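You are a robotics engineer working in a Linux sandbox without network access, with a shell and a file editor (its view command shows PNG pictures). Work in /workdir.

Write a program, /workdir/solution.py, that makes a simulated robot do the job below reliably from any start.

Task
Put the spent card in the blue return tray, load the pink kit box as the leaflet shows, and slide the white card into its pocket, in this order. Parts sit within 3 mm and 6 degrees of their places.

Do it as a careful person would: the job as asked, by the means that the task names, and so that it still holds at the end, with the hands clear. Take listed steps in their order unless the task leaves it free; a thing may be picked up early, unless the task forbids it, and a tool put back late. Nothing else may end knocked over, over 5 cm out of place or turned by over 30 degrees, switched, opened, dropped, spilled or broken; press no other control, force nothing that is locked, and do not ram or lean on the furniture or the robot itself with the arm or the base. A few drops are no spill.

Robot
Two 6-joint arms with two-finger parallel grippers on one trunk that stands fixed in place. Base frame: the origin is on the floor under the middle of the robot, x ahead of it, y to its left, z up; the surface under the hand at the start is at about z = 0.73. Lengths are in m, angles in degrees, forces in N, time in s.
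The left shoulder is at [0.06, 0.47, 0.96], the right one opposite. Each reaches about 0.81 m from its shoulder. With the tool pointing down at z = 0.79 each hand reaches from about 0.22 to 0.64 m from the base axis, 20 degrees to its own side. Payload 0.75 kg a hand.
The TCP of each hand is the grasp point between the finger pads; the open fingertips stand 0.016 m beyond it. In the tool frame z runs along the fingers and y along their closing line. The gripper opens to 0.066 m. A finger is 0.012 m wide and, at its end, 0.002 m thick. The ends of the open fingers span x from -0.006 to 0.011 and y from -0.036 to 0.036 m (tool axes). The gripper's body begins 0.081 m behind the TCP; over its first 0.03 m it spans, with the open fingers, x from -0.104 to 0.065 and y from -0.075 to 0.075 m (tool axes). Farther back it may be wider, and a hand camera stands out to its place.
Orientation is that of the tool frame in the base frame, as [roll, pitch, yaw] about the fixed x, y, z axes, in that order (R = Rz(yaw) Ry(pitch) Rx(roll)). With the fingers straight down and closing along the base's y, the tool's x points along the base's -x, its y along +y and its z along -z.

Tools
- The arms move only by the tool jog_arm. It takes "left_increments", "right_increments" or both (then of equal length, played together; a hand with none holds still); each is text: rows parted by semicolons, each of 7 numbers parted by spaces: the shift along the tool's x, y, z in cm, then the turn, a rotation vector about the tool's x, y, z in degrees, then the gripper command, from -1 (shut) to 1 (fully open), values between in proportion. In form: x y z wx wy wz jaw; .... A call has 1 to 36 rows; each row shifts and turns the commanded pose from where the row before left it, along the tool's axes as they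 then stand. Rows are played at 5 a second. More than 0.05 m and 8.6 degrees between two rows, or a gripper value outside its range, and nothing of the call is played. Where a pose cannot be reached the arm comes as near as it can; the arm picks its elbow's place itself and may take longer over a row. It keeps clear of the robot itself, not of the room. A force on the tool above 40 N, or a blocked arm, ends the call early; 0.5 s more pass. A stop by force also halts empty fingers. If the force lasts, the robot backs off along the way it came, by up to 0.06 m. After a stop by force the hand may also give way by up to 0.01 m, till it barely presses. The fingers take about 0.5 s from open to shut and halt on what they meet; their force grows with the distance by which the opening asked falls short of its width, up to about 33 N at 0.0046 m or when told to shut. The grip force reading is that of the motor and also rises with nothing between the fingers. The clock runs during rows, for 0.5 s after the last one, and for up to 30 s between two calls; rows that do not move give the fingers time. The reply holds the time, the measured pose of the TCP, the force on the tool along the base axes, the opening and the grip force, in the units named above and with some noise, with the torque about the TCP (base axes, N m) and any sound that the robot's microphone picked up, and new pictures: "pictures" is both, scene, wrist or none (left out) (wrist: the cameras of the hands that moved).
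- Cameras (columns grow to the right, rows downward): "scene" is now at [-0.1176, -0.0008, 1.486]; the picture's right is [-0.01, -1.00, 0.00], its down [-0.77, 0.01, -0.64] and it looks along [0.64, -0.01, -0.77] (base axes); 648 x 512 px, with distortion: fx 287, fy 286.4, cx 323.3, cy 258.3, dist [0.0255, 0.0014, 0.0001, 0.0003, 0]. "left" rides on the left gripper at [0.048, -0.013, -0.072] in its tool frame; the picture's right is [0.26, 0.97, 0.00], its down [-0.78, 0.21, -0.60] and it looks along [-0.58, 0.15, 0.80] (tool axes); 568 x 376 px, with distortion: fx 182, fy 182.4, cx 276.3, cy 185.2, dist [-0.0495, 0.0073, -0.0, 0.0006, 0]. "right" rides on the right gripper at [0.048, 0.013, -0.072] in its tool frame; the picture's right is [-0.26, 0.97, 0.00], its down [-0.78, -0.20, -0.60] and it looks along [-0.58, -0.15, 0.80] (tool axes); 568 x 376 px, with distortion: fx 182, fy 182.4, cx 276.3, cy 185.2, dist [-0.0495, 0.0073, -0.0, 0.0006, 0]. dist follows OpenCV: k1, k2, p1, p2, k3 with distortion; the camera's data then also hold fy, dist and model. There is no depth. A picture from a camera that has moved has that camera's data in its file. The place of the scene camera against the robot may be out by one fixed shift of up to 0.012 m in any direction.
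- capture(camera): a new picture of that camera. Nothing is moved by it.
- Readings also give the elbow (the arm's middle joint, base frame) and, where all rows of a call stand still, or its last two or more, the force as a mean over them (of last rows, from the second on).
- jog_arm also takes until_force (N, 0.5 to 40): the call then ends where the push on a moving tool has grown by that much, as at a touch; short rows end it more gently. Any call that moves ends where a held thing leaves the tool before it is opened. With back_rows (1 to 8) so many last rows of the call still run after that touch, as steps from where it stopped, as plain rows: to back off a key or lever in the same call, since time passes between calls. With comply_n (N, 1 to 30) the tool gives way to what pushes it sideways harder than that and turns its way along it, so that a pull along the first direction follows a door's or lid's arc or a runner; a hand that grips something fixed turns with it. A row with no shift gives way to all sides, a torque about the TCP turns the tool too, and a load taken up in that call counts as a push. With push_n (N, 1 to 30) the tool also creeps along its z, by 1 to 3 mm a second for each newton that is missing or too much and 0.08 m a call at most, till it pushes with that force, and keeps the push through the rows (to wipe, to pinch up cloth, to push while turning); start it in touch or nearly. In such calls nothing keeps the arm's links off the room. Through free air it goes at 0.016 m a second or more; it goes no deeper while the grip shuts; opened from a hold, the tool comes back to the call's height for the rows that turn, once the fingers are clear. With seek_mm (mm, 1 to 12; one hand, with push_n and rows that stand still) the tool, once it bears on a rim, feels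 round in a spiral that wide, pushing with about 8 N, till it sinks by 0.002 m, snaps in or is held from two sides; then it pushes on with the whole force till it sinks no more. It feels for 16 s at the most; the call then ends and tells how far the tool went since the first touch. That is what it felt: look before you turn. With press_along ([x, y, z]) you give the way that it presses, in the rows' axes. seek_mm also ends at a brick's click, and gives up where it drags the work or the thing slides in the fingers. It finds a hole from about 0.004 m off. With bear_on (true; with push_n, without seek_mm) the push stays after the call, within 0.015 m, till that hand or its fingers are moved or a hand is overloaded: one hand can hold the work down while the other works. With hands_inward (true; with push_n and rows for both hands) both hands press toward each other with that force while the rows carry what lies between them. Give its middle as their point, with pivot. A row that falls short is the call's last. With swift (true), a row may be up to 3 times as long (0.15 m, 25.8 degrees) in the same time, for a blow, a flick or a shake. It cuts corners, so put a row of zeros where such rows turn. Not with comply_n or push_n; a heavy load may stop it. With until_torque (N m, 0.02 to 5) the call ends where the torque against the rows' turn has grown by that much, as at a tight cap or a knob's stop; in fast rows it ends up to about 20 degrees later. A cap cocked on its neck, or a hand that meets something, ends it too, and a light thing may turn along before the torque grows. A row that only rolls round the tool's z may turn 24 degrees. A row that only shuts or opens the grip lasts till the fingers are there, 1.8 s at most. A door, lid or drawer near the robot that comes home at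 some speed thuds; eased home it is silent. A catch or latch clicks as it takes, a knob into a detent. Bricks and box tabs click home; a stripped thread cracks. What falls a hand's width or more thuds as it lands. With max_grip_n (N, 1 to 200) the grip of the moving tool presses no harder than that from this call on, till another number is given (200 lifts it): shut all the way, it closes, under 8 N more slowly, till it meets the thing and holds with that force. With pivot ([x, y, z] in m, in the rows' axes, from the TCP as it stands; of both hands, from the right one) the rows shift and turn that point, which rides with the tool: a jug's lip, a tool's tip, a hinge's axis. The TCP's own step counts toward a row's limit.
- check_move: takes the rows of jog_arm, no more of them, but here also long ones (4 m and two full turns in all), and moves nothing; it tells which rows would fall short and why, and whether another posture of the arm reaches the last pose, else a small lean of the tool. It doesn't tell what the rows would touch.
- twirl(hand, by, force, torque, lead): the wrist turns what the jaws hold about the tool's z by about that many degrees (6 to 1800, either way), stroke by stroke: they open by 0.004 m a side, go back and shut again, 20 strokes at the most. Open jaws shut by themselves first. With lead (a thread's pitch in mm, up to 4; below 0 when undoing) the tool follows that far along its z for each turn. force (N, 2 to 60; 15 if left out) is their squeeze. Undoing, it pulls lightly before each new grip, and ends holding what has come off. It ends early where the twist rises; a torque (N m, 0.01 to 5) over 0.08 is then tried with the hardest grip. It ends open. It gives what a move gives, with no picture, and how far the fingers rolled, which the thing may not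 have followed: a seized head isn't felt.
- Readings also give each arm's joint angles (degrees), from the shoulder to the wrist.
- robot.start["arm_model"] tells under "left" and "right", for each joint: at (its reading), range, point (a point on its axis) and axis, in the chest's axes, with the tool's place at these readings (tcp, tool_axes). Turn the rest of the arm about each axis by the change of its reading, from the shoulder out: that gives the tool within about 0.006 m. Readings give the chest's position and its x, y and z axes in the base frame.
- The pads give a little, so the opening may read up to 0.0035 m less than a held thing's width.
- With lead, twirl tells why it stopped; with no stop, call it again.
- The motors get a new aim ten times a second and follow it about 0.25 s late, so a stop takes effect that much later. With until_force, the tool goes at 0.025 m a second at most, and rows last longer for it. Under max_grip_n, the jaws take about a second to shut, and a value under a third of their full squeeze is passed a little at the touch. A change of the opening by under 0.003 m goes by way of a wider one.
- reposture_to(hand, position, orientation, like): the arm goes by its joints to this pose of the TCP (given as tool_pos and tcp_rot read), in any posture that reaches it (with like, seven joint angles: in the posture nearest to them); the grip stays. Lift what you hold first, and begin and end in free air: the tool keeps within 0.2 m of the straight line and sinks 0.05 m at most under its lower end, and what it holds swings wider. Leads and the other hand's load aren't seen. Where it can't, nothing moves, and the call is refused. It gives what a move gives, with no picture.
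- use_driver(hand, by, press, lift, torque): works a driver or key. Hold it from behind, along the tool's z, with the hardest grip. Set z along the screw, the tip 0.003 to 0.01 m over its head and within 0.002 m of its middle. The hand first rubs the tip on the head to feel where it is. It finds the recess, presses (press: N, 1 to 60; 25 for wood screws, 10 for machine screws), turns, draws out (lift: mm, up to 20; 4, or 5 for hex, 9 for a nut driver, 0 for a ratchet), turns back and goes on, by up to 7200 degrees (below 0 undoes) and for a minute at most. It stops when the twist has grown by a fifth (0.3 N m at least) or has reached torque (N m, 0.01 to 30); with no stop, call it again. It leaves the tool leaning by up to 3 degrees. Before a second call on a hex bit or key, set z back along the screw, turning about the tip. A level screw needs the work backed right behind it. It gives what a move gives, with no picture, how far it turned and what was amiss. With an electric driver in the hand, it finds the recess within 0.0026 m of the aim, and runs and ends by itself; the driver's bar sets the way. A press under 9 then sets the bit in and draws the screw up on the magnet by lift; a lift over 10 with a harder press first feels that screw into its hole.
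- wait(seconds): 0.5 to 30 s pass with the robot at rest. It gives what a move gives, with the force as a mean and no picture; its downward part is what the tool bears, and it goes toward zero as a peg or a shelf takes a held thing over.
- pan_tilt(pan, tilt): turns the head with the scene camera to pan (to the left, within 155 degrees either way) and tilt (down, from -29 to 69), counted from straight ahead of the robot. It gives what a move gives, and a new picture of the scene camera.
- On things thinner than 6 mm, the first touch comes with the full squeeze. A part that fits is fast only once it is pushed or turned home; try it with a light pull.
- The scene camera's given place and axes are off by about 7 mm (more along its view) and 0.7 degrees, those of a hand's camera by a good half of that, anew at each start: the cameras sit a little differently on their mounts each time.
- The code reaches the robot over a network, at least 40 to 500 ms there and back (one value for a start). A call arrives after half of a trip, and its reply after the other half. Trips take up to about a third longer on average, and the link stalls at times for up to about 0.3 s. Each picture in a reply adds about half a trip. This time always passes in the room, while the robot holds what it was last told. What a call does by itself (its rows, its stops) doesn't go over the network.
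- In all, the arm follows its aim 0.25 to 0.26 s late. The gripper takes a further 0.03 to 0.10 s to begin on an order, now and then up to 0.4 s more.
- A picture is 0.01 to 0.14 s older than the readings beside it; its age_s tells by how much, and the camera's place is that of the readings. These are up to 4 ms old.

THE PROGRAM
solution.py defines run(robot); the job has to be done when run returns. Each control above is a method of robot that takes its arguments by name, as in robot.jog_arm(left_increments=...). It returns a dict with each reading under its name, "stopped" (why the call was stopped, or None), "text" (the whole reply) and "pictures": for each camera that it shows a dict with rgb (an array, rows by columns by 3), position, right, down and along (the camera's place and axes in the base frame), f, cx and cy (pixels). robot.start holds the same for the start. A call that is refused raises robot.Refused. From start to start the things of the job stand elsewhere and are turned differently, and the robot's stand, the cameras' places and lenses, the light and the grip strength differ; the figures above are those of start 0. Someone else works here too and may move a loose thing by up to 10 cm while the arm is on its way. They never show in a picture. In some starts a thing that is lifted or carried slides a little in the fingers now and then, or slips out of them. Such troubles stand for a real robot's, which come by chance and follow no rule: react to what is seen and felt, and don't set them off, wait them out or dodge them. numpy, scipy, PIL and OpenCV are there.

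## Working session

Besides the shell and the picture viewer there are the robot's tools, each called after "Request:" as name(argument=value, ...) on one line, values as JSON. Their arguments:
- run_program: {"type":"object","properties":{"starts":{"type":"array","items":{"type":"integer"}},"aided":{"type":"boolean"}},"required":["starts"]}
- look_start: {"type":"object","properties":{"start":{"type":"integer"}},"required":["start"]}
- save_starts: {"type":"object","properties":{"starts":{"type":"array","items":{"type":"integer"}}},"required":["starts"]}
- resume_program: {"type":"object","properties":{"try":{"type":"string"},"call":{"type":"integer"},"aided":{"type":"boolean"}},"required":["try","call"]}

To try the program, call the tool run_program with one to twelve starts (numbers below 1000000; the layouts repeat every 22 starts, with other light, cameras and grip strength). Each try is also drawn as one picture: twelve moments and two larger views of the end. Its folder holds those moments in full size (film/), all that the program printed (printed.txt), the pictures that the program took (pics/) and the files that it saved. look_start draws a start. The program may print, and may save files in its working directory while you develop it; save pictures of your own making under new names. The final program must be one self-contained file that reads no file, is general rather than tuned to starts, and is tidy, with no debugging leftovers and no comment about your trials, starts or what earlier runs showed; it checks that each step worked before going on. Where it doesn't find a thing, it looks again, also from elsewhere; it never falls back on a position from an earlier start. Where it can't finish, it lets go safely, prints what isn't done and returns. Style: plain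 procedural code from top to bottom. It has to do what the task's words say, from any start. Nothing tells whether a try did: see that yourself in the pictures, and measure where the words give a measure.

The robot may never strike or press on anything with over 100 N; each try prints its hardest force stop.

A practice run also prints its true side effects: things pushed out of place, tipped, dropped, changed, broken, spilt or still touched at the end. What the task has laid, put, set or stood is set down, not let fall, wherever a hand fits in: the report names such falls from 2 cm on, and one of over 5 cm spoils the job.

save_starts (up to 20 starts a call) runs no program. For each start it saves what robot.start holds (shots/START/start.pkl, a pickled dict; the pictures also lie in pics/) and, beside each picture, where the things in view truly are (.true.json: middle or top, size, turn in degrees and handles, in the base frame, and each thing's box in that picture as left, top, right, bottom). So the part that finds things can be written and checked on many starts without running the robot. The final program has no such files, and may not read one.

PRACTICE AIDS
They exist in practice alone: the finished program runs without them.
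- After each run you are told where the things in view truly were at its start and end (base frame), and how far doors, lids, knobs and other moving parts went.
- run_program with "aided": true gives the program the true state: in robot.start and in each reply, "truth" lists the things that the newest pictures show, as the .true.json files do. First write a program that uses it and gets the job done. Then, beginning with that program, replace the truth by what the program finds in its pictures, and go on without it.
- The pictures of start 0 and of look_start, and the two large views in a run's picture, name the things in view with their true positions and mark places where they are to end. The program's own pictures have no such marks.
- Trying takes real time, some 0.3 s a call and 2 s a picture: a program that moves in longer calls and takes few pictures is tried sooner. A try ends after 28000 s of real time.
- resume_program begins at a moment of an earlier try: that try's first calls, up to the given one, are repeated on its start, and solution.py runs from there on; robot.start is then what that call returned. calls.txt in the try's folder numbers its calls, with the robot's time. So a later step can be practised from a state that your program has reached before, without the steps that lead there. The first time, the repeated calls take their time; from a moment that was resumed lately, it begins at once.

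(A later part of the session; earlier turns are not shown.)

```bash
cd /workdir && cat src/10_base.py src/20_edges.py
```

```text
"""Swap the card of the kit box and load the box as its leaflet shows.

Places are 4 x 4 poses in the box's frame: the origin is on the table under the middle of the box,
x points away from the robot, y to the left, z up. Both arms are calibrated against the box with
their own cameras, and every later picture of the box refines that.
"""
import itertools

import cv2
import numpy as np
from scipy.ndimage import gaussian_filter1d
from scipy.sparse.csgraph import dijkstra

DEG = np.pi / 180
HANDS = ("right", "left")
SIDE = {"left": 1, "right": -1}
OTHER = {"left": "right", "right": "left"}

# The arms.
UPPER_ARM = np.array([0.05955, 0, 0.3])
FOREARM, HAND, REACH = 0.3, 0.1997, 0.603
JOINT_LOW = np.array([-130, -80, 12, -168, 8, -170]) * DEG
JOINT_HIGH = np.array([130, 69.5, 165, 168, 122, 170]) * DEG
OPEN = 0.066
PAD = np.array([0.003, 0, 0.008])

# The box.
RIM, FOAM, SLOT_FLOOR = 0.187, 0.1056, 0.074
POCKET = (-0.152, 0, 0.14)
OUTER, RIM_INNER, INNER = (0.1486, 0.198), (0.1364, 0.182), (0.1328, 0.173)
SLOTS = (0.055, -0.055)
NESTS = {"pin": [(0.07, 0.11), (0, 0.11), (-0.07, 0.11)],
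         "stopper": [(0.07, 0), (0, 0), (-0.07, 0)],
         "bump stop": [(0.04, -0.11), (-0.04, -0.11)]}
NEST_FLOOR = {"pin": 0.094, "stopper": 0.097, "bump stop": 0.094}
NEST_RADIUS = {"pin": 0.0158, "stopper": 0.0149, "bump stop": 0.0209}

world = {}
arms = {}
things = []
DICE = np.random.default_rng(0)


class Trouble(Exception):
    """A step did not work."""


# ---------------------------------------------------------------- poses and kinematics

def turn(axis, degrees):
    c, s = np.cos(degrees * DEG), np.sin(degrees * DEG)
    rows = {"x": [[1, 0, 0], [0, c, -s], [0, s, c]], "y": [[c, 0, s], [0, 1, 0], [-s, 0, c]],
            "z": [[c, -s, 0], [s, c, 0], [0, 0, 1]]}[axis]
    out = np.eye(4)
    out[:3, :3] = rows
    return out


def shift(x, y, z):
    out = np.eye(4)
    out[:3, 3] = x, y, z
    return out


def twist(v):
    """The pose of a shift and a rotation vector."""
    out = shift(*v[:3])
    out[:3, :3] = cv2.Rodrigues(np.array(v[3:], float))[0]
    return out


def untwist(pose):
    return np.r_[pose[:3, 3], cv2.Rodrigues(np.ascontiguousarray(pose[:3, :3]))[0].ravel()]


def inverse(pose):
    out = np.eye(4)
    out[:3, :3] = pose[:3, :3].T
    out[:3, 3] = -pose[:3, :3].T @ pose[:3, 3]
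    return out


def apply(pose, points):
    return np.asarray(points, float) @ pose[:3, :3].T + pose[:3, 3]


def unit(v):
    return v / (np.linalg.norm(v, axis=-1, keepdims=True) + 1e-12)


def yaw_of(pose):
    return np.arctan2(pose[1, 0], pose[0, 0]) / DEG


def lean_of(pose):
    return np.arccos(np.clip(pose[2, 2], -1, 1)) / DEG


def pointing(heading, tilt):
    """The tool pointing down, then tilted forward along the heading."""
    return turn("z", heading) @ turn("y", 180 - tilt)


def blend(a, b, share):
    out = a @ twist(np.r_[0, 0, 0, untwist(inverse(a) @ b)[3:] * share])
    out[:3, 3] = a[:3, 3] + share * (b[:3, 3] - a[:3, 3])
    return out


def chain(hand, q, root=np.eye(4)):
    """The tool's pose and the frames of the six joints at the angles q."""
    a = np.asarray(q) / DEG
    waist = root @ shift(*arms[hand]["shoulder"]) @ turn("z", a[0])
    upper = waist @ turn("y", a[1])
    elbow = upper @ shift(*UPPER_ARM) @ turn("y", a[2] - 90)
    fore = elbow @ shift(FOREARM, 0, 0) @ turn("x", a[3])
    wrist = fore @ turn("y", a[4])
    roll = wrist @ turn("x", a[5])
    return roll @ shift(HAND, 0, 0) @ turn("y", 90), (waist, upper, elbow, fore, wrist, roll)


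def joint_twists(frames, about):
    """How each joint shifts the point `about` and turns it, as columns."""
    axes = np.array([f[:3, k] for f, k in zip(frames, (2, 1, 1, 0, 1, 0))])
    return np.vstack([np.cross(axes, about - np.array([f[:3, 3] for f in frames])).T, axes.T])


def solve_joints(hand, pose):
    """The joint angles of a tool pose in the robot's frame, or None beyond the arm's reach."""
    w = pose[:3, 3] - HAND * pose[:3, 2] - arms[hand]["shoulder"]
    upper, crook = np.linalg.norm(UPPER_ARM), np.arctan2(UPPER_ARM[0], UPPER_ARM[2])
    cos_bend = (w @ w - upper ** 2 - FOREARM ** 2) / (2 * upper * FOREARM)
    if abs(cos_bend) > 1:
        return None
    bend = np.arccos(cos_bend)
    waist = np.arctan2(w[1], w[0])
    lift = (np.arctan2(np.hypot(w[0], w[1]), w[2]) - crook
            - np.arctan2(FOREARM * np.sin(bend), upper + FOREARM * cos_bend))
    m = turn("y", 90 - (lift + bend + crook) / DEG) @ turn("z", -waist / DEG) @ pose @ turn("y", -90)
    return np.array([waist, lift, bend + crook, np.arctan2(m[1, 0], -m[2, 0]),
                     np.arccos(np.clip(m[0, 0], -1, 1)), np.arctan2(m[0, 1], m[0, 2])])


def root_of(hand):
    return shift(*arms[hand]["cal"][:3]) @ world["base"]


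def joint_errors(hand, q):
    cal = arms[hand]["cal"]
    return cal[3:9] + cal[9:15] * np.sin(q) + cal[15:21] * np.cos(q)


def true_chain(hand, q):
    return chain(hand, q + joint_errors(hand, q), root_of(hand))


def tool_of(hand):
    return true_chain(hand, arms[hand]["q"])[0]


def mount_of(hand):
    return twist(arms[hand]["cal"][21:]) @ arms[hand]["mount"]


def joints_for(hand, pose):
    """The joint readings at which the tool truly is at the pose, or None if there are none."""
    true = solve_joints(hand, inverse(root_of(hand)) @ pose)
    if true is None:
        return None
    q = true - joint_errors(hand, true - joint_errors(hand, true))
    return q if (q > JOINT_LOW).all() and (q < JOINT_HIGH).all() else None


def within_reach(hand, pose, reach=REACH):
    """The pose, drawn in toward the shoulder if the arm is too short for it."""
    w = pose[:3, 3] - HAND * pose[:3, 2] - apply(root_of(hand), arms[hand]["shoulder"])
    excess = np.hypot(w[0], w[1]) - np.sqrt(max(reach ** 2 - w[2] ** 2, 0))
    return shift(*(-max(excess, 0) * unit(w[:2])), 0) @ pose


def heading_to(hand, point):
    w = np.asarray(point[:2]) - apply(root_of(hand), arms[hand]["shoulder"])[:2]
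    return np.arctan2(w[1], w[0]) / DEG


# ---------------------------------------------------------------- readings

def read_pose(reply, hand):
    roll, pitch, yaw = reply[hand + "_tcp_rot"]
    return shift(*reply[hand + "_tool_pos"]) @ turn("z", yaw) @ turn("y", pitch) @ turn("x", roll)


def note(reply):
    """Keep a reply's readings. The tool's position is read finer than the joints, so it refines them."""
    for hand in HANDS:
        if hand + "_joint angles" not in reply:
            continue
        q = np.array(reply[hand + "_joint angles"])[[0, 1, 3, 4, 5, 6]] * DEG
        q[[0, 3, 5]] *= -SIDE[hand]
        tool, frames = chain(hand, q)
        jac = joint_twists(frames, tool[:3, 3])[:3]
        miss = np.array(reply[hand + "_tool_pos"]) - tool[:3, 3]
        arms[hand]["q"] = q + jac.T @ np.linalg.solve(jac @ jac.T + 0.03 * np.eye(3), miss)
        arms[hand]["width"] = reply[hand + "_grip_width"]
    return reply


def camera_pose(picture):
    u, _, v = np.linalg.svd(np.column_stack([picture["right"], picture["down"], picture["along"]]))
    out = shift(*picture["position"])
    out[:3, :3] = u @ v
    return out


def begin(robot):
    start = robot.start
    world.clear()
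    world.update(robot=robot, base=np.eye(4), unseen=0.105)
    things.clear()
    for hand in HANDS:
        pose = read_pose(start, hand)
        picture = robot.capture(camera=hand)["pictures"][hand]
        arms[hand] = dict(shoulder=np.array([0.06, 0.47 * SIDE[hand], 0.96]), command=pose, jaw=1.0,
                          mount=inverse(pose) @ camera_pose(picture), cal=np.zeros(27), sights=[], held=None,
                          lag=np.array([[-0.1, -0.2, -0.6, -0.15, 0.3, -0.15], [0.1, 2.1, -0.1, 0.15, 0.55, 0.15]]) * DEG)
    note(start)


# ---------------------------------------------------------------- fitting edge models to pictures

# An edge sample is a row: point, direction, outward normal, kind.
PINK, SLOT, NEST, DARK, BLUE, YELLOW, ANY = range(7)


def segment(a, b, outward, kind, count=None):
    a, b = np.array(a, float), np.array(b, float)
    count = count or max(2, round(np.linalg.norm(b - a) / 0.005))
    share = (np.arange(count)[:, None] + 0.5) / count
    return np.hstack([a + share * (b - a), np.tile([*unit(b - a), *outward, kind], (count, 1))])


def ring(radius, z, kind, count=28, hexagon=False):
    """A circle, or a hexagon with its corners on the x axis and its flats at that radius."""
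    angle = (np.arange(count) + 0.5) * 2 * np.pi / count
    face = (np.floor(angle / (60 * DEG)) + 0.5) * 60 * DEG if hexagon else angle
    reach, zero = radius / np.cos(angle - face), np.zeros(count)
    return np.column_stack([reach * np.cos(angle), reach * np.sin(angle), zero + z, -np.sin(face), np.cos(face),
                            zero, np.cos(face), np.sin(face), zero, zero + kind])


def project(view, points):
    """Pixels of points given in the camera's frame."""
    depth = np.maximum(points[..., 2], 1e-3)
    x, y = points[..., 0] / depth, points[..., 1] / depth
    k1, k2, p1, p2, k3 = view["dist"]
    r = np.minimum(x * x + y * y, 9)
    s = 1 + r * (k1 + r * (k2 + r * k3))
    return np.stack([view["cx"] + view["f"] * (x * s + 2 * p1 * x * y + p2 * (r + 2 * x * x)),
                     view["cy"] + view["fy"] * (y * s + p1 * (r + 2 * y * y) + 2 * p2 * x * y)], -1)


def pixels(view, points):
    return project(view, apply(inverse(view["pose"]), points))


def on_level(view, uv, z):
    """Where the rays through these pixels meet the level z."""
    matrix = np.array([[view["f"], 0, view["cx"]], [0, view["fy"], view["cy"]], [0, 0, 1]])
    flat = cv2.undistortPoints(np.array(uv, float).reshape(-1, 1, 2), matrix, np.array(view["dist"], float))
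    rays = np.column_stack([flat.reshape(-1, 2), np.ones(len(flat))]) @ view["pose"][:3, :3].T
    eye = view["pose"][:3, 3]
    return eye + rays * ((z - eye[2]) / np.minimum(rays[:, 2], -1e-3))[:, None]


def look_up(image, uv):
    uv = uv.astype(np.float32)
    return cv2.remap(image, uv[..., 0], uv[..., 1], cv2.INTER_LINEAR)


def blank(view, mask, points):
    """Blank the outline of a convex solid, given in the camera's frame, in a mask."""
    points = points[points[:, 2] > 0.004]
    if len(points) > 2:
        hull = cv2.convexHull(np.clip(project(view, points), -5000, 5000).round().astype(np.int32))
        cv2.fillConvexPoly(mask, hull, 0)
        cv2.polylines(mask, [hull], True, 0, 2)


def edge_strength(kind, colours, line_width):
    """How well each place along the search lines looks like an edge of that kind."""
    red, green, blue = colours.transpose(2, 0, 1)
    light = colours.mean(2) + 12
    tint = np.ptp(colours, axis=2) / light

    def inside(a, n=5):
        return np.roll(a, n, 1)

    def outside(a, n=6):
        return np.roll(a, -n, 1)

    def rise(a):
        return gaussian_filter1d(a, 1.6, axis=1, order=1)

    if kind == PINK:
        pink = np.minimum(red - green, 2 * (blue - green) + (red - green) / 4) / light
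        plain = (outside(pink) < 0.15) & (outside(tint) < 0.45) & (outside(light) > 37)
        return -rise(red - green) / inside(light) * (inside(pink) > 0.3) * plain / 0.04
    if kind == SLOT:
        half = np.clip(np.round(line_width), 1, 14).astype(int)[:, None]
        at, row, last = np.arange(light.shape[1]), np.arange(len(light))[:, None], light.shape[1] - 1
        total = np.cumsum(light, 1)
        a, b = np.clip(at - half, 1, last), np.clip(at + half, 0, last)
        middle = (total[row, b] - total[row, a - 1]) / (b - a + 1)
        a, b = np.clip(at - half - 3, 0, last), np.clip(at + half + 3, 0, last)
        banks = (light[row, a] + light[row, b]) / 2
        even = (np.abs(light[row, a] - light[row, b]) < 0.4 * banks) & (tint[row, a] < 0.45) & (tint[row, b] < 0.45)
        return (1 - middle / banks) * even / 0.18
    if kind == NEST:
        return rise(light) / outside(light, 4) * (outside(tint, 4) < 0.45) * (inside(tint, 4) < 0.55) / 0.012
    if kind == DARK:
        return rise(light) / (inside(light) + 8) * (inside(light, 9) < 125) / 0.05
    if kind == BLUE:
        return -rise(blue - red) / inside(light) * (inside(blue - red) > 0.4 * inside(light)) / 0.04
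    if kind == YELLOW:
        return -rise(green - blue) / inside(light) * (inside(green - blue) > 0.25 * inside(light)) / 0.025
    return np.sqrt((rise(colours) ** 2).mean(2)) / (inside(light, 3) + outside(light, 3)) * 2 / 0.015


def drawn(view, pose, edges):
    """The edge samples that fall in the picture, with their pixels, outward normals and pixels per metre across."""
    relative = inverse(view["pose"]) @ pose
    points = apply(relative, edges[:, :3])
    uv = project(view, points)
    along = project(view, apply(relative, edges[:, :3] + 1e-4 * edges[:, 3:6])) - uv
    out = project(view, apply(relative, edges[:, :3] + 1e-4 * edges[:, 6:9])) - uv
    normal = unit(along[:, ::-1] * [1, -1])
    scale = (normal * out).sum(1) * 1e4
    normal *= np.sign(scale)[:, None]
    seen = (points[:, 2] > 0.02) & (np.hypot(points[:, 0], points[:, 1]) < 2.3 * points[:, 2])
    if seen.any():
        seen &= look_up(view["free"], np.stack([uv - 2 * normal, uv + 2 * normal], 1)).min(1) > 0.99
    return edges[seen], uv[seen], normal[seen], np.abs(scale[seen])


def find_edges(view, pose, edges, reach):
    """Search across each visible edge sample. Gives those found, where, their normals, and how many were visible."""
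    edges, uv, normal, scale = drawn(view, pose, edges)
    if not len(edges):
        return edges, uv, normal, 0
    steps = np.arange(-np.ceil(reach) - 8, np.ceil(reach) + 8.1, 0.5)
    lines = uv[:, None] + steps[:, None] * normal[:, None]
    colours = sum(look_up(view["image"], lines + k * normal[:, None, ::-1] * [1, -1]) for k in (-1, 0, 1)) / 3
    free = look_up(view["free"], lines) > 0.99
    strength = np.zeros(free.shape)
    for kind in np.unique(edges[:, 9]):
        rows = edges[:, 9] == kind
        strength[rows] = edge_strength(kind, colours[rows], scale[rows] * 0.005)
    strength = np.maximum(strength, 0) * (free & np.roll(free, 3, 1) & np.roll(free, -3, 1))
    before, after = np.roll(strength, 1, 1), np.roll(strength, -1, 1)
    peaks = (strength > 1) & (strength >= before) & (strength >= after) & (np.abs(steps) <= reach)
    merit = peaks * np.sqrt(strength) * (1 - 0.5 * (steps / reach) ** 2)
    best, row = merit.argmax(1), np.arange(len(edges))
    a, b, c = before[row, best], strength[row, best], after[row, best]
    offset = steps[best] + 0.25 * (a - c) / np.minimum(a - 2 * b + c, -1e-6)
    found = merit[row, best] > 0
    return edges[found], (uv + offset[:, None] * normal)[found], normal[found], len(edges)


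def fit(views, model, guess, spread, reaches, start=None):
    """Fit a model's edges to pictures, from a guess with this spread (columns of shifts and turns in its own axes).

    model(eye, reach) gives the edges seen from a point of its own frame.
    Gives the pose, what the pictures tell of it (an information matrix), and the number and share of edges that fit.
    """
    pose, prior = guess if start is None else start, np.linalg.inv(spread @ spread.T)
    for reach in reaches:
        matches = [find_edges(v, pose, model(apply(inverse(pose), v["pose"][:3, 3]), reach), reach) for v in views]
        width = max(reach * 0.45, 1.0)
        for _ in range(3):
            misses, slopes = [], []
            for view, (edges, uv, normal, _) in zip(views, matches):
                relative = inverse(view["pose"]) @ pose
                points = apply(relative, edges[:, :3])
                nudged = project(view, points + 1e-5 * np.vstack([np.zeros(3), relative[:3, :3].T])[:, None])
                across = ((nudged - uv) * normal).sum(2)
                slope = (across[1:] - across[0]).T * 1e5
                misses.append(across[0])
                slopes.append(np.hstack([slope, np.cross(edges[:, :3], slope)]))
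            miss, slope = np.concatenate(misses), np.vstack(slopes)
            weight = 1 / (1 + (miss / width) ** 2) ** 2 / width ** 2
            info = slope.T @ (slope * weight[:, None])
            pull = slope.T @ (weight * miss) + prior @ untwist(inverse(guess) @ pose)
            pose = pose @ twist(-np.linalg.solve(info + prior, pull))
    good = int((np.abs(miss) < 0.9).sum())
    return dict(pose=pose, info=info, good=good, share=good / max(sum(m[3] for m in matches), 1))


def spread_of(mm, degrees, frame=np.eye(4)):
    """A spread along and about the axes of a frame, which is given in the model's own frame."""
    axes = frame[:3, :3]
    carried = np.block([[axes, np.cross(frame[:3, 3], axes.T).T], [np.zeros((3, 3)), axes]])
    return carried * np.r_[np.broadcast_to(mm, 3) * 1e-3, np.broadcast_to(degrees, 3) * DEG]


def box_edges(eye, reach):
    """The edges of the rim and the insert that show from this point."""
    edges = []
    for s in (1, -1):
        if s * eye[0] < OUTER[0] - 0.005 and eye[2] > RIM:
            edges.append(segment((s * OUTER[0], -0.18, RIM), (s * OUTER[0], 0.18, RIM), (s, 0, 1), PINK))
        if s * eye[1] < OUTER[1] - 0.005 and eye[2] > RIM:
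            edges.append(segment((-0.13, s * OUTER[1], RIM), (0.13, s * OUTER[1], RIM), (0, s, 1), PINK))
        if (s * eye[0] - RIM_INNER[0]) * np.sign(eye[2] - RIM) > 0.005:
            edges.append(segment((s * RIM_INNER[0], -0.17, RIM), (s * RIM_INNER[0], 0.17, RIM), (-s, 0, 1), PINK))
        if s * eye[0] < INNER[0] - 0.02:
            edges.append(segment((s * INNER[0], -0.165, FOAM), (s * INNER[0], 0.165, FOAM), (-s, 0, 0), PINK))
        if s * eye[1] < INNER[1] - 0.005:
            edges.append(segment((-0.125, s * INNER[1], FOAM), (0.125, s * INNER[1], FOAM), (0, -s, 0), PINK))
    edges += [segment((-0.125, y, FOAM), (0.125, y, FOAM), (0, 1, 0), SLOT) for y in SLOTS]
    if reach < 5:
        for kind, places in NESTS.items():
            rim = ring(NEST_RADIUS[kind], FOAM, NEST, 24, kind == "stopper")
            edges += [rim + np.r_[place, np.zeros(8)] for place in places]
    edges = np.vstack(edges)
    rays = eye - edges[:, :3]
    at_rim = edges[:, :3] + rays * np.clip((RIM - edges[:, 2]) / np.maximum(rays[:, 2], 1e-6), 0, 1)[:, None]
    return edges[(edges[:, 2] > FOAM + 0.01) | (np.abs(at_rim[:, :2]) < np.array(RIM_INNER) - 0.003).all(1)]


def finger_solids(width):
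    """Both fingers as convex solids in the tool's frame."""
    blade = [(8, 0, 15), (-1.5, 0, 15), (8, 2.2, 15), (-1.5, 2.2, 15), (18.2, 4, -35), (18.2, 23.2, -35),
             (-22.7, 5.3, -45), (-22.7, 23.2, -45)]
    heel = [(x, y, z) for y in (5, 23.5) for x, z in ((18.2, -35), (26, -43), (29, -50), (28, -56), (22, -62),
                                                     (20, -75), (-20, -75), (-27, -57), (-22.7, -45))]
    return [(np.array(solid) * 1e-3 + [0, width / 2, 0]) * [1, s, 1] for s in (1, -1) for solid in (blade, heel)]


def finger_edges(eye, reach):
    """The outline of the open fingers, in the tool's frame."""
    edges = []
    for s in (1, -1):
        a, b, c, o, p = (np.array([(8, -0.2, 15.1), (-1.4, -0.4, 15.3), (-22.7, 5.3, -45), (8, 2.2, 15),
                                   (18.2, 23.2, -35)]) * 1e-3 + [0, OPEN / 2, 0]) * [1, s, 1]
        edges += [segment(b, c, (-1, -s, 0), DARK, 30)[2:], segment(a, b, (0, -s, 1), DARK, 8)[1:-1],
                  segment(o, p, (1, s, 0), DARK, 30)[1:27 if s * eye[1] < 0 else 18]]
    return np.vstack(edges)


# ---------------------------------------------------------------- looking and calibrating

CAL_SPREAD = np.r_[0.015, 0.015, 0.004, np.array([2, 1, 1, 3, 3, 4] + [0.5] * 12) * DEG, [0.004] * 3, [0.35 * DEG] * 3]


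def as_view(picture, pose):
    image = picture["rgb"].astype(np.float32)
    free = np.zeros(image.shape[:2], np.float32)
    free[2:-2, 2:-2] = 1
    return dict(picture, image=image, free=free, pose=pose)


def calibrate(hand):
    """Find the arm's joint errors, its place and its camera's mount from all it has seen of box and fingers."""
    arm = arms[hand]
    for _ in range(3):
        normal, pull = np.diag(1 / CAL_SPREAD ** 2), -arm["cal"] / CAL_SPREAD ** 2
        for age, sight in enumerate(reversed(arm["sights"])):
            slope, info = np.zeros((6, 27)), sight["info"]
            if sight["q"] is None:
                camera = mount_of(hand)
                slope[:, 21:] = np.eye(6)
            else:
                tool, frames = true_chain(hand, sight["q"])
                camera, joints = tool @ mount_of(hand), joint_twists(frames, np.zeros(3))
                slope[:3, :3] = np.eye(3)
                slope[:, 3:21] = np.hstack([joints, joints * np.sin(sight["q"]), joints * np.cos(sight["q"])])
                slope[:3, 21:24] = slope[3:, 24:] = tool[:3, :3]
                slope[:3, 24:] = np.cross(tool[:3, 3], tool[:3, :3].T).T
                play = joints @ joints.T * ((0.02 if age == 0 else 0.07) * DEG) ** 2
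                info = info @ np.linalg.inv(np.eye(6) + play @ info)
            miss = untwist(sight["camera"] @ inverse(camera))
            if arm.get("settled"):
                info = info / (1 + miss @ info @ miss / 60)
            normal += slope.T @ info @ slope
            pull += slope.T @ info @ miss
        arm["cal"] = arm["cal"] + np.linalg.solve(normal, pull)


def blank_arm(view, hand):
    tool, frames = true_chain(hand, arms[hand]["q"])
    solids = [(tool, solid) for solid in finger_solids(arms[hand]["width"]) + [skin(*b, 1) for b in BODY_BLOCKS]]
    for frame, solid in solids + [(tool @ mount_of(hand), LENS), (frames[4], WRIST), (frames[3], FORE), (frames[1], UPPER)]:
        blank(view, view["free"], apply(inverse(view["pose"]) @ frame, solid))


def hand_view(hand):
    """A picture from a hand's camera, with its fingers and the other arm blanked."""
    picture = note(world["robot"].capture(camera=hand))["pictures"][hand]
    view = as_view(picture, tool_of(hand) @ mount_of(hand))
    for solid in finger_solids(arms[hand]["width"]):
        blank(view, view["free"], apply(inverse(mount_of(hand)), solid))
    blank_arm(view, OTHER[hand])
    return dict(view, hand=hand, q=arms[hand]["q"])


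def sight_fingers(hand, view):
    """Find where the camera sits on the hand from the outline of the open fingers."""
    own = as_view(view, mount_of(hand))
    starts = [np.zeros(3)] + [0.006 * s * axis for s in (1, -1) for axis in np.eye(3)]
    fits = [fit([own], finger_edges, shift(*s), spread_of(6, 0.3), (16, 11, 7, 4, 2.5, 2)) for s in starts]
    best = max(fits, key=lambda f: f["good"])
    if best["share"] > 0.6:
        arms[hand]["sights"].append(dict(q=None, camera=inverse(best["pose"]) @ own["pose"], info=best["info"]))
        calibrate(hand)
    return best["share"] > 0.6


def without(view, covers):
    """The view with these things blanked."""
    free = view["free"].copy()
    for thing in covers:
        blank(view, free, apply(inverse(view["pose"]) @ pose_of(thing), corners(size_of(thing)) * 1.1))
    return dict(view, free=free)


def fit_box(view, rough):
    """Fit the box to a picture; from several guesses if its place there is only roughly known."""
    view = without(view, [t for t in things if t["at"] != "rest" or t["kind"] == "spent card"])
    if not rough:
        return fit([view], box_edges, np.eye(4), spread_of(20, 4), (8, 4, 2.5, 2))
    fits = []
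    for x, y in ((0, 0), (0.03, 0), (-0.03, 0), (0, 0.03), (0, -0.03)):
        fits.append(fit([view], box_edges, shift(x, y, 0), spread_of(25, 3), (34, 26, 18, 11, 7, 4, 2.5, 2)))
        if fits[-1]["share"] > 0.72:
            break
    return max(fits, key=lambda f: f["good"])


def sight_box(hand, view, rough=False):
    """Refine the arm's calibration, and the view's pose, if the box shows in the view."""
    found = fit_box(view, rough)
    usable = found["share"] > 0.5 and found["good"] > (150 if rough else 60)
    if usable:
        arms[hand]["sights"].append(dict(q=view["q"], camera=inverse(found["pose"]) @ view["pose"], info=found["info"]))
        calibrate(hand)
        #DBG before = view["pose"]
        view["pose"] = true_chain(hand, view["q"])[0] @ mount_of(hand)
        #DBG tip = apply(inverse(mount_of(hand)), PAD); seen = apply(arms[hand]["sights"][-1]["camera"], tip); world['res'] = (found["good"], round(found["share"], 2), (apply(before, tip) - seen) * 1e3, (apply(view["pose"], tip) - seen) * 1e3)
    #DBG else: world['res'] = ('nobox', found["good"], round(found["share"], 2))
    return usable


def look(hand):
    view = hand_view(hand)
    sight_box(hand, view)
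    return view


def find_box():
    """Find the box with the head's camera, which fixes the frame that all else is given in."""
    for pan, tilt in ((0, 50), (15, 45), (-15, 55)):
        picture = note(world["robot"].pan_tilt(pan=pan, tilt=tilt))["pictures"]["scene"]
        view = as_view(picture, camera_pose(picture))
        red, green, blue = view["image"].transpose(2, 0, 1)
        pink = np.minimum(red - green, 2 * (blue - green) + (red - green) / 4) > 0.3 * (view["image"].mean(2) + 12)
        count, labels, stats, _ = cv2.connectedComponentsWithStats(cv2.erode(pink.astype(np.uint8), np.ones((2, 2))))
        if count < 2:
            continue
        rows, columns = np.nonzero(labels == 1 + stats[1:, cv2.CC_STAT_AREA].argmax())
        table = 0.73
        outline = on_level(view, np.column_stack([columns, rows]), table + RIM)
        guess = shift(np.percentile(outline[:, 0], 99.5) - OUTER[0], np.percentile(outline[:, 1], [0.5, 99.5]).mean(), table)
        fits = [fit([view], box_edges, guess @ shift(x, 0, 0) @ turn("z", yaw), spread_of(20, (1, 1, 6)), (9, 6, 4, 2.5, 2))
                for x in (0, -0.02) for yaw in (0, 8, -8)]
        found = max(fits, key=lambda f: f["good"])
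        if found["share"] > 0.5:
            world["base"] = inverse(shift(*found["pose"][:2, 3], table) @ turn("z", yaw_of(found["pose"])))
            world["head"] = inverse(found["pose"]) @ view["pose"]
            return dict(view, pose=world["head"])
    raise Trouble("the kit box is not in sight")


def head_view():
    view = as_view(note(world["robot"].capture(camera="scene"))["pictures"]["scene"], world["head"])
    for hand in HANDS:
        blank_arm(view, hand)
    return view
```

```bash
cd /workdir && cat src/30_motion.py src/40_find.py
```

```text
# ---------------------------------------------------------------- things and clearance

# A thing's own frame is at the middle of its foot. Plates are long in x and thin in y.
SIZES = {"pin": (0.03, 0.03, 0.05), "stopper": (0.031, 0.027, 0.034), "bump stop": (0.04, 0.04, 0.046),
         "divider": (0.262, 0.003, 0.096), "spent card": (0.21, 0.001, 0.074), "white card": (0.21, 0.001, 0.074),
         "tray": (0.235, 0.11, 0.045), "stand": (0.17, 0.15, 0.03)}
# The parts are stacks of round pieces: radius, foot, top. A stopper's first piece is a hexagon.
PIECES = {"pin": [(0.015, 0, 0.007), (0.01, 0.007, 0.05)], "stopper": [(0.0135, 0, 0.012), (0.0118, 0.012, 0.034)],
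          "bump stop": [(0.02, 0, 0.03), (0.004, 0.03, 0.046)]}


def size_of(thing):
    return np.array(SIZES[thing["kind"]])


def pose_of(thing):
    return tool_of(thing["hand"]) @ thing["pose"] if thing["at"] == "hand" else thing["pose"]


def corners(size):
    return np.array(list(itertools.product((-0.5, 0.5), (-0.5, 0.5), (0, 1)))) * size


def skin(low, high, step=0.012):
    """Points all over the faces of a block."""
    grid = np.array(list(itertools.product(*[np.linspace(a, b, int(np.ceil((b - a) / step)) + 1) for a, b in zip(low, high)])))
    return grid[(np.isclose(grid, low) | np.isclose(grid, high)).any(1)]


def block(low, high, pose=np.eye(4)):
    low, high = np.array(low, float), np.array(high, float)
    return inverse(pose @ shift(*(low + high) / 2)), (high - low) / 2


BODY_BLOCKS = [((-0.02, -0.074, -0.1), (0.02, 0.074, -0.08)), ((-0.03, -0.035, -0.1), (0.032, 0.035, -0.085)),
               ((-0.04, -0.02, -0.135), (0.015, 0.02, -0.1)), ((-0.11, -0.022, -0.137), (-0.04, 0.022, -0.096))]
BODY = np.vstack([skin(*b) for b in BODY_BLOCKS])
WRIST = skin((-0.025, -0.033, -0.035), (0.07, 0.033, 0.035), 0.02)
FORE = np.vstack([skin((-0.11, -0.033, -0.035), (0, 0.033, 0.03), 0.025), skin((-0.3, -0.02, -0.02), (-0.11, 0.02, 0.02), 0.04)])
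UPPER = skin((-0.04, -0.05, 0), (0.09, 0.05, 0.34), 1)
LENS = skin((-0.009, -0.009, -0.018), (0.009, 0.009, 0), 0.009)
FINGER = np.array([(x, y, z) for z in np.r_[0.016:-0.076:-0.0065] for x in
                   np.linspace(np.interp(-z, (-0.016, 0.055, 0.076), (-0.002, -0.027, -0.02)),
                               np.interp(-z, (-0.016, 0.035, 0.05, 0.062, 0.076), (0.009, 0.018, 0.03, 0.023, 0.02)), 3)
                   for y in (np.interp(-z, (-0.016, 0.06), (0, 0.006)), np.interp(-z, (-0.016, 0.035), (0.002, 0.0235)))])


def stacked(blocks):
    return np.array([b[0] for b in blocks]), np.array([b[1] for b in blocks])


def box_walls():
    return [block(*b, half) for half in (np.eye(4), turn("z", 180)) for b in (
        ((INNER[0], -OUTER[1], 0), (OUTER[0], OUTER[1], RIM)), ((-OUTER[0], RIM_INNER[1], 0), (OUTER[0], OUTER[1], RIM)),
        ((-OUTER[0], INNER[1], 0), (OUTER[0], OUTER[1], RIM - 0.012)))]


def fixtures():
    """The table with what may stand on it unseen, the box on its track, the leaflet and the robot's own plate."""
    return box_walls() + [
        block((-1, -2, -1), (1, 2, world["unseen"])), block((-0.195, -0.215, 0), (0.2, 0.215, 0.042)),
        block((-0.17, -0.205, 0), (0.17, 0.205, 0.07)), block((-0.14, -0.19, 0), (0.14, 0.19, FOAM)),
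        block((-0.16, -0.114, 0.133), (-0.148, 0.114, 0.182)), block((0.19, -0.23, 0), (0.5, 0.23, 0.6)),
        block((-1, -1, 0), (0.17, 1, 0.86), world["base"])]


def blocks_of(thing, pose):
    x, y, z = size_of(thing) * (0.5, 0.5, 1)
    if thing["kind"] == "tray":
        return [block(*b, pose @ half) for half in (np.eye(4), turn("z", 180))
                for b in (((x - 0.006, -y, 0), (x, y, z)), ((-x, y - 0.006, 0), (x, y, z)))]
    if thing["kind"] in NESTS:
        return [block((-0.9 * r, -0.9 * r, low), (0.9 * r, 0.9 * r, high), pose) for r, low, high in PIECES[thing["kind"]]]
    return [block((-x, -y, 0), (x, y, z), pose)]


def arm_blocks(hand):
    tool, frames = true_chain(hand, arms[hand]["q"])
    return [block(*b, tool) for b in BODY_BLOCKS] + [
        block((-0.03, -0.057, -0.08), (0.065, 0.057, 0.016), tool), block(WRIST.min(0), WRIST.max(0), frames[4]),
        block(FORE.min(0), FORE.max(0), frames[3])]


def obstacles(hand, but=()):
    """All that an arm and what it holds must keep clear of; with no hand named, all but the arms."""
    blocks = fixtures() + (arm_blocks(OTHER[hand]) if hand else [])
    for thing in things:
        if not (hand and thing is arms[hand]["held"]) and not any(thing is t for t in but):
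            blocks += blocks_of(thing, pose_of(thing))
    return stacked(blocks)


def distance(points, blocks):
    """The least distance between points and blocks, up to 0.06 m; below zero where they overlap."""
    frames, halves = blocks
    middle = (points.min(0) + points.max(0)) / 2
    away = np.maximum(np.abs(frames[:, :3, :3] @ middle + frames[:, :3, 3]) - halves, 0)
    near = np.linalg.norm(away, axis=1) < np.linalg.norm(points.max(0) - middle) + 0.06
    if not near.any():
        return 0.06
    gap = np.abs(frames[near, :3, :3] @ points.T + frames[near, :3, 3:]) - halves[near, :, None]
    deepest = gap.max(1).min()
    return deepest if deepest < 0 else min(np.sqrt(np.square(np.maximum(gap, 0)).sum(1).min()), 0.06)


def clearance(hand, q, width, blocks, load=None):
    """How near the arm comes to the blocks at these joint readings; load are points that ride with the tool."""
    if q is None:
        return -1.0
    tool, frames = true_chain(hand, q)
    finger = FINGER + [0, width / 2, 0]
    groups = [apply(tool, np.vstack([finger, finger * [1, -1, 1]])),
              apply(tool, np.vstack([BODY, apply(mount_of(hand), LENS)])),
              np.vstack([apply(frames[4], WRIST), apply(frames[3], FORE)])]
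    least = 0.06
    for points in groups + ([] if load is None else [apply(tool, load)]):
        least = min(least, distance(points, blocks))
        if least < 0:
            break
    return least


def load_of(hand):
    held = arms[hand]["held"]
    if held is None:
        return None
    x, y, z = size_of(held) * (0.5, 0.5, 1)
    return apply(held["pose"], skin((-x, -y, 0), (x, y, z)))


# ---------------------------------------------------------------- moving

def play(hand, commands, rest=0):
    """Send the arm through these joint commands."""
    arm, rows = arms[hand], []
    pose = arm["command"]
    for q in commands:
        goal = chain(hand, q)[0]
        step = untwist(inverse(pose) @ goal)
        count = int(max(np.linalg.norm(step[:3]) / 0.045, np.linalg.norm(step[3:]) / (8 * DEG))) + 1
        for k in range(count):
            after = blend(pose, goal, 1 / (count - k))
            rows.append(untwist(inverse(pose) @ after) * np.repeat([100, 1 / DEG], 3))
            pose = after
    rows += [np.zeros(6)] * rest
    for k in range(0, len(rows), 36):
        text = "; ".join(" ".join(f"{v:.5f}" for v in (*row, arm["jaw"])) for row in rows[k:k + 36])
        reply = note(world["robot"].jog_arm(**{hand + "_increments": text}))
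        if reply["stopped"]:
            arm["command"] = read_pose(reply, hand)
            raise Trouble(f"the {hand} arm stopped: {reply['stopped']}")
    arm["command"] = pose


def commanded(hand):
    q = solve_joints(hand, arms[hand]["command"])
    return arms[hand]["q"] if q is None else q


def lag_scale(q):
    """The shoulder's friction grows with the arm's reach."""
    reach = UPPER_ARM[0] * np.cos(q[1]) + UPPER_ARM[2] * np.sin(q[1]) + FOREARM * np.sin(q[1] + q[2])
    return np.array([1, max(reach / 0.5, 0.4), 1, 1, 1, 1])


def follow(hand, path, rest=0, free=True):
    """Go through these joint readings. Friction makes each joint trail its command, so the command leads by as much.

    A move through free air also tells how far the joints trail.
    """
    arm = arms[hand]
    command, last, commands, way = commanded(hand), arm["q"], [], np.zeros(6)
    for q in path:
        moving = np.abs(q - last) > 0.07 * DEG
        way = np.where(moving, np.sign(q - last), way)
        command = np.where(moving, q - np.where(way > 0, *arm["lag"]) * lag_scale(q), command)
        command[2] = max(command[2], JOINT_LOW[2] - DEG)
        last = np.where(moving, q, last)
        commands.append(command)
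    play(hand, commands, rest)
    if free:
        surprise = np.clip(arm["q"] - last, -DEG, DEG) * (way != 0) / lag_scale(arm["q"])
        shares = np.full((2, 6), 0.55)
        shares[:, 1] = (0.6, 0) if way[1] > 0 else (0, 0.7)
        arm["lag"] = arm["lag"] + shares * surprise


def straight(hand, start, goal, step):
    """The joint readings along a straight line of the tool, or None if it leaves the arm's range."""
    move = untwist(inverse(start) @ goal)
    count = int(max(np.linalg.norm(move[:3]) / step, np.linalg.norm(move[3:]) / (step * 200 * DEG))) + 1
    path = [joints_for(hand, within_reach(hand, blend(start, goal, (k + 1) / count), REACH + 0.002)) for k in range(count)]
    return None if any(q is None for q in path) else path


def glide(hand, goal, step=0.008, rest=1, free=True):
    """Move the tool along a straight line, by so much a row."""
    path = straight(hand, tool_of(hand), goal, step)
    if path is None:
        raise Trouble(f"the {hand} arm does not reach")
    follow(hand, path, rest, free)


def settle(hand, goal, tolerance=0.001, point=PAD, tries=4):
    """Correct the pose till these points of the tool are within the tolerance of where they should be."""
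    for attempt in range(tries + 1):
        miss = (apply(tool_of(hand), point) - apply(goal, point)) * [1, 1, 0.3]
        #DBG dbg('    settle', miss.ravel() * 1e3)
        if np.linalg.norm(miss, axis=-1).max() < tolerance:
            return True
        if attempt < tries:
            glide(hand, goal, rest=int(np.abs(miss).max() > 0.003))
    return False


def span(a, b):
    """Roughly how far the hand's parts move between two postures."""
    return np.linalg.norm((b - a) * (0.65, 0.65, 0.5, 0.2, 0.22, 0.16), axis=-1)


def sweep(a, b, step=0.04):
    count = int(span(a, b) / step) + 1
    return [a + (b - a) * (k + 1) / count for k in range(count)]


def ways_out(hand, pose):
    """Postures a little way back and up from a pose."""
    found = []
    for back, up in itertools.product((0, 0.03, 0.07), (0, 0.015, 0.04, 0.08, 0.13, 0.2)):
        q = joints_for(hand, within_reach(hand, shift(0, 0, up) @ pose @ shift(0, 0, -back), REACH - 0.002))
        if q is not None and q[4] > 14 * DEG and back + up:
            found.append(q)
    return found


def route(hand, end, blocks, margin):
    """The shortest way to a posture through a roadmap, with this margin wherever the two ends leave room for it."""
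    arm = arms[hand]
    load, width = load_of(hand), max(arm["width"], (arm["jaw"] + 1) / 2 * OPEN)
    ends = np.array([arm["q"], end])
    room = np.array([clearance(hand, q, width, blocks, load) for q in ends])

    def spare(q):
        gap = clearance(hand, q, width, blocks, load)
        return gap if gap >= min(margin, *(room * 0.7 - 0.001 - 0.3 * np.maximum(-room, 0) + 0.1 * span(ends, q))) else None

    def walk(a, b):
        if any(spare(a + (b - a) * share) is None for share in (0.5, 0.25, 0.75)):
            return None
        share, path, length = 0, [a], span(a, b) + 1e-9
        while share < 1:
            gap = spare(path[-1])
            if gap is None:
                return None
            share = min(share + np.clip(min(gap, 0.015 + span(ends, path[-1]).min() / 2), 0.01, 0.045) / length, 1)
            path.append(a + (b - a) * share)
        return path[1:]

    shares = DICE.random((70, 1)) + DICE.normal(size=(70, 6)) * 0.25
    aloft = ends[0] + np.clip(shares, 0, 1) * (ends[1] - ends[0]) + DICE.normal(size=(70, 6)) * 10 * DEG
    aloft[:, 1] -= DICE.random(70) * 55 * DEG
    aloft[:, 2] += DICE.random(70) * 35 * DEG
    nodes = ways_out(hand, tool_of(hand)) + ways_out(hand, true_chain(hand, end)[0]) + list(np.clip(aloft, JOINT_LOW + 10 * DEG, JOINT_HIGH - 5 * DEG))
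    nodes = np.array(list(ends) + [q for q in nodes if spare(q) is not None])
    cost, legs = span(nodes[:, None], nodes) + 0.01, {}
    for _ in range(600):
        after = dijkstra(cost, indices=1, return_predecessors=True)[1]
        if after[0] < 0:
            break
        a, path = 0, []
        while a != 1:
            b = after[a]
            if (a, b) not in legs:
                legs[a, b] = walk(nodes[a], nodes[b])
            if legs[a, b] is None:
                cost[a, b] = cost[b, a] = np.inf
                break
            a, path = b, path + legs[a, b]
        else:
            return path
    return None


def travel(hand, goal, but=()):
    """Go to a pose by a way that keeps well clear of everything."""
    end = joints_for(hand, goal)
    if end is None:
        raise Trouble(f"the {hand} arm does not reach")
    for margin in (0.028, 0.018, 0.01):
        path = route(hand, end, obstacles(hand, but), margin)
        if path is not None:
            return follow(hand, path, rest=2)
    raise Trouble(f"the {hand} arm finds no clear way")


def grip(hand, width, rest=4):
    """Open or shut the fingers to this width."""
    arms[hand]["jaw"] = float(np.clip(2 * width / OPEN - 1, -1, 1))
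    play(hand, [], rest)


def home_pose(hand):
    return world["base"] @ shift(0.33, 0.5 * SIDE[hand], 1.08) @ pointing(0, 0)


def go_home(hand):
    if np.linalg.norm(tool_of(hand)[:3, 3] - home_pose(hand)[:3, 3]) > 0.03:
        travel(hand, home_pose(hand))


def get_ready():
    """Clear the head's view, find the box, and calibrate both arms on it."""
    for hand in HANDS:
        follow(hand, sweep(arms[hand]["q"], joints_for(hand, home_pose(hand))), rest=1)
    find_box()
    for hand in HANDS:
        s, seen, fingers = SIDE[hand], 0, 0
        for x, y, z, swing, tilt, roll in ((-0.1, 0.08, 0.29, 0, 0, 0), (-0.12, 0.12, 0.28, 0, -12, 50),
                                           (-0.16, 0.02, 0.28, -35, 22, -25), (-0.05, 0.08, 0.27, 35, 25, 20),
                                           (-0.02, 0.03, 0.26, 0, 40, 0), (-0.1, 0.16, 0.27, 10, 5, -45)):
            pose = shift(x, s * y, z) @ pointing(heading_to(hand, (x, s * y)) + s * swing, tilt) @ turn("z", s * roll)
            travel(hand, within_reach(hand, pose, 0.59))
            view = hand_view(hand)
            if fingers < 2:
                fingers += sight_fingers(hand, view)
                view["pose"] = tool_of(hand) @ mount_of(hand)
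            seen += sight_box(hand, view, rough=seen < 3)
        if seen < 4 or not fingers:
            raise Trouble(f"the {hand} camera does not make out the box")
        arms[hand]["settled"] = True
        calibrate(hand)
        go_home(hand)


# ---------------------------------------------------------------- finding things

# The circles that show on each part: radius and height, a little inside the chamfered corners.
CIRCLES = {"pin": [(0.0148, 0.0003), (0.0148, 0.0067), (0.0096, 0.0496)],
           "stopper": [(0.0135, 0.0002), (0.0135, 0.0118), (0.0112, 0.0335)],
           "bump stop": [(0.0198, 0.0003), (0.0195, 0.0297), (0.0037, 0.0457)]}
FLATS = np.array([(np.cos(a * DEG), np.sin(a * DEG)) for a in (30, 90, 150)])


def within_part(kind, points):
    inside = False
    for k, (radius, low, high) in enumerate(PIECES[kind]):
        flat = points[..., :2]
        out = np.abs(flat @ FLATS.T).max(-1) if (kind, k) == ("stopper", 0) else np.linalg.norm(flat, axis=-1)
        inside = inside | ((out < radius - 0.0005) & (points[..., 2] > low + 0.0005) & (points[..., 2] < high - 0.0005))
    return inside


def part_edges(kind, eye):
    edges = [ring(radius, z, ANY, 12 if radius < 0.005 else 36, kind == "stopper" and z < 0.02) for radius, z in CIRCLES[kind]]
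    for k, (radius, low, high) in enumerate(PIECES[kind]):
        if (kind, k) == ("stopper", 0):
            radius, angles = radius / np.cos(30 * DEG), np.arange(6) * 60 * DEG
        elif np.hypot(eye[0], eye[1]) > 1.5 * radius:
            angles = np.arctan2(eye[1], eye[0]) + np.array([1, -1]) * np.arccos(radius / np.hypot(eye[0], eye[1]))
        else:
            continue
        slant = np.hypot(eye[0], eye[1]) / np.linalg.norm(eye)
        for c, s in zip(np.cos(angles), np.sin(angles)):
            edges.append(segment((radius * c, radius * s, low + 0.001), (radius * c, radius * s, high - 0.001),
                                 (c, s, 0), ANY, int((high - low) * slant / 0.0025) + 1))
    edges = np.vstack(edges)
    rays = edges[:, :3] + np.geomspace(0.0015, 0.045, 12)[:, None, None] * unit(eye - edges[:, :3])
    return edges[~within_part(kind, rays).any(0)]


def block_edges(size, eye, kind):
    """The outline of a block as seen from a point."""
    half, middle, edges = np.array(size) / 2, np.array([0, 0, size[2] / 2]), []
    for along, first, second in ((0, 1, 2), (1, 2, 0), (2, 0, 1)):
        for s, t in itertools.product((1, -1), (1, -1)):
            facing = [sign * (eye - middle)[axis] > half[axis] for sign, axis in ((s, first), (t, second))]
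            if facing[0] != facing[1] and half[along] > 0.005:
                out = np.eye(3)[first] * s + np.eye(3)[second] * t
                end = np.eye(3)[along] * (half[along] - 0.004)
                edges.append(segment(middle + out * half - end, middle + out * half + end, out, kind))
    return np.vstack(edges)


def hidden(points, eye, blocks):
    """Which points lie behind one of the blocks."""
    frames, halves = blocks
    start = frames[:, :3, :3] @ points.T + frames[:, :3, 3:]
    way = (frames[:, :3, :3] @ eye + frames[:, :3, 3])[:, :, None] - start + 1e-9
    a, b = (-halves[:, :, None] - start) / way, (halves[:, :, None] - start) / way
    return (np.maximum(np.minimum(a, b).max(1), 0) < np.minimum(np.maximum(a, b).min(1), 1)).any(0)


def screens(but=None):
    """The blocks that may hide a thing from a camera."""
    blocks = [block((-0.14, -0.19, 0), (0.14, 0.19, FOAM - 0.002)), block((-0.158, -0.112, 0.137), (-0.155, 0.112, 0.152))]
    blocks += [block((-0.158, y - 0.014, 0.137), (-0.155, y + 0.014, 0.178)) for y in (0.098, -0.098)] + box_walls()
    for thing in things:
        if thing is not but:
            blocks += blocks_of(thing, pose_of(thing))
    return stacked(blocks)


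def model_of(kind, pose, blocks=None):
    """The edges of that kind of thing that show from a point, when it is near the pose."""
    def model(eye, reach=None):
        if kind in NESTS:
            edges = part_edges(kind, eye)
        else:
            edges = block_edges(SIZES[kind], eye, BLUE if kind == "tray" else ANY)
        return edges if blocks is None else edges[~hidden(apply(pose, edges[:, :3]), apply(pose, eye), blocks)]
    return model


def edge_field(view, blur):
    """For each pixel, how clear an edge is there and which way it runs, as a vector of twice its angle."""
    if ("field", blur) not in view:
        image = cv2.GaussianBlur(view["image"], (0, 0), 0.7)
        light = cv2.GaussianBlur(image.mean(2), (0, 0), 2)[..., None] + 15
        across, down = (cv2.Sobel(image, -1, dx, 1 - dx, scale=1 / 8) / light for dx in (1, 0))
        xx, yy, xy = (across * across).mean(2), (down * down).mean(2), (across * down).mean(2)
        field = np.dstack([xx - yy, 2 * xy]) * (cv2.erode(view["free"], np.ones((3, 3))) / (xx + yy + 0.022 ** 2))[..., None]
        view["field", blur] = cv2.GaussianBlur(field, (0, 0), blur) if blur else field
    return view["field", blur]


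def agreement(view, pose, model, moves, blur=0):
    """For each small move of the model, the sum of how well its edges lie on the picture's; and their number."""
    edges, _, normal, _ = drawn(view, pose, model(apply(inverse(pose), view["pose"][:3, 3])))
    if not len(edges):
        return np.zeros(len(moves)), 0
    swing = np.cross(moves[:, None, 3:], np.eye(3))
    relative = inverse(view["pose"]) @ pose
    turns = ((np.eye(3) + swing + swing @ swing / 2) @ relative[:3, :3].T).astype(np.float32)
    points = edges[:, :3].astype(np.float32) @ turns + apply(relative, moves[:, None, :3]).astype(np.float32)
    field = look_up(edge_field(view, blur), project(view, points))
    doubled = np.column_stack([normal[:, 0] ** 2 - normal[:, 1] ** 2, 2 * normal[:, 0] * normal[:, 1]])
    return (field * doubled).sum((1, 2)), len(edges)


def match(views, kind, guess, spread, blocks=None, draws=1200):
    """Search around the guess for the pose that suits the pictures best, and refine it."""
    model, tries = model_of(kind, guess, blocks), np.zeros((1, 6))
    for width, blur in ((1.0, 2.0), (0.3, 1.0), (0.1, 0)):
        tries = np.vstack([tries, tries[DICE.integers(len(tries), size=draws)] + DICE.normal(size=(draws, 6)) * width])
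        sums = [agreement(view, guess, model, tries @ spread.T, blur) for view in views]
        merit = sum(s for s, _ in sums) / max(sum(n for _, n in sums), 1) - 0.004 * np.square(tries).sum(1)
        tries = tries[np.argsort(-merit)[:12]]
    found = fit(views, model, guess, spread, (3, 2, 2), guess @ twist(spread @ tries[0]))
    sums = [agreement(view, found["pose"], model_of(kind, found["pose"], blocks), np.zeros((1, 6))) for view in views]
    seen = sum(n for _, n in sums)
    return dict(found, seen=seen, clear=float(sum(s[0] for s, _ in sums)) / max(seen, 25))
```

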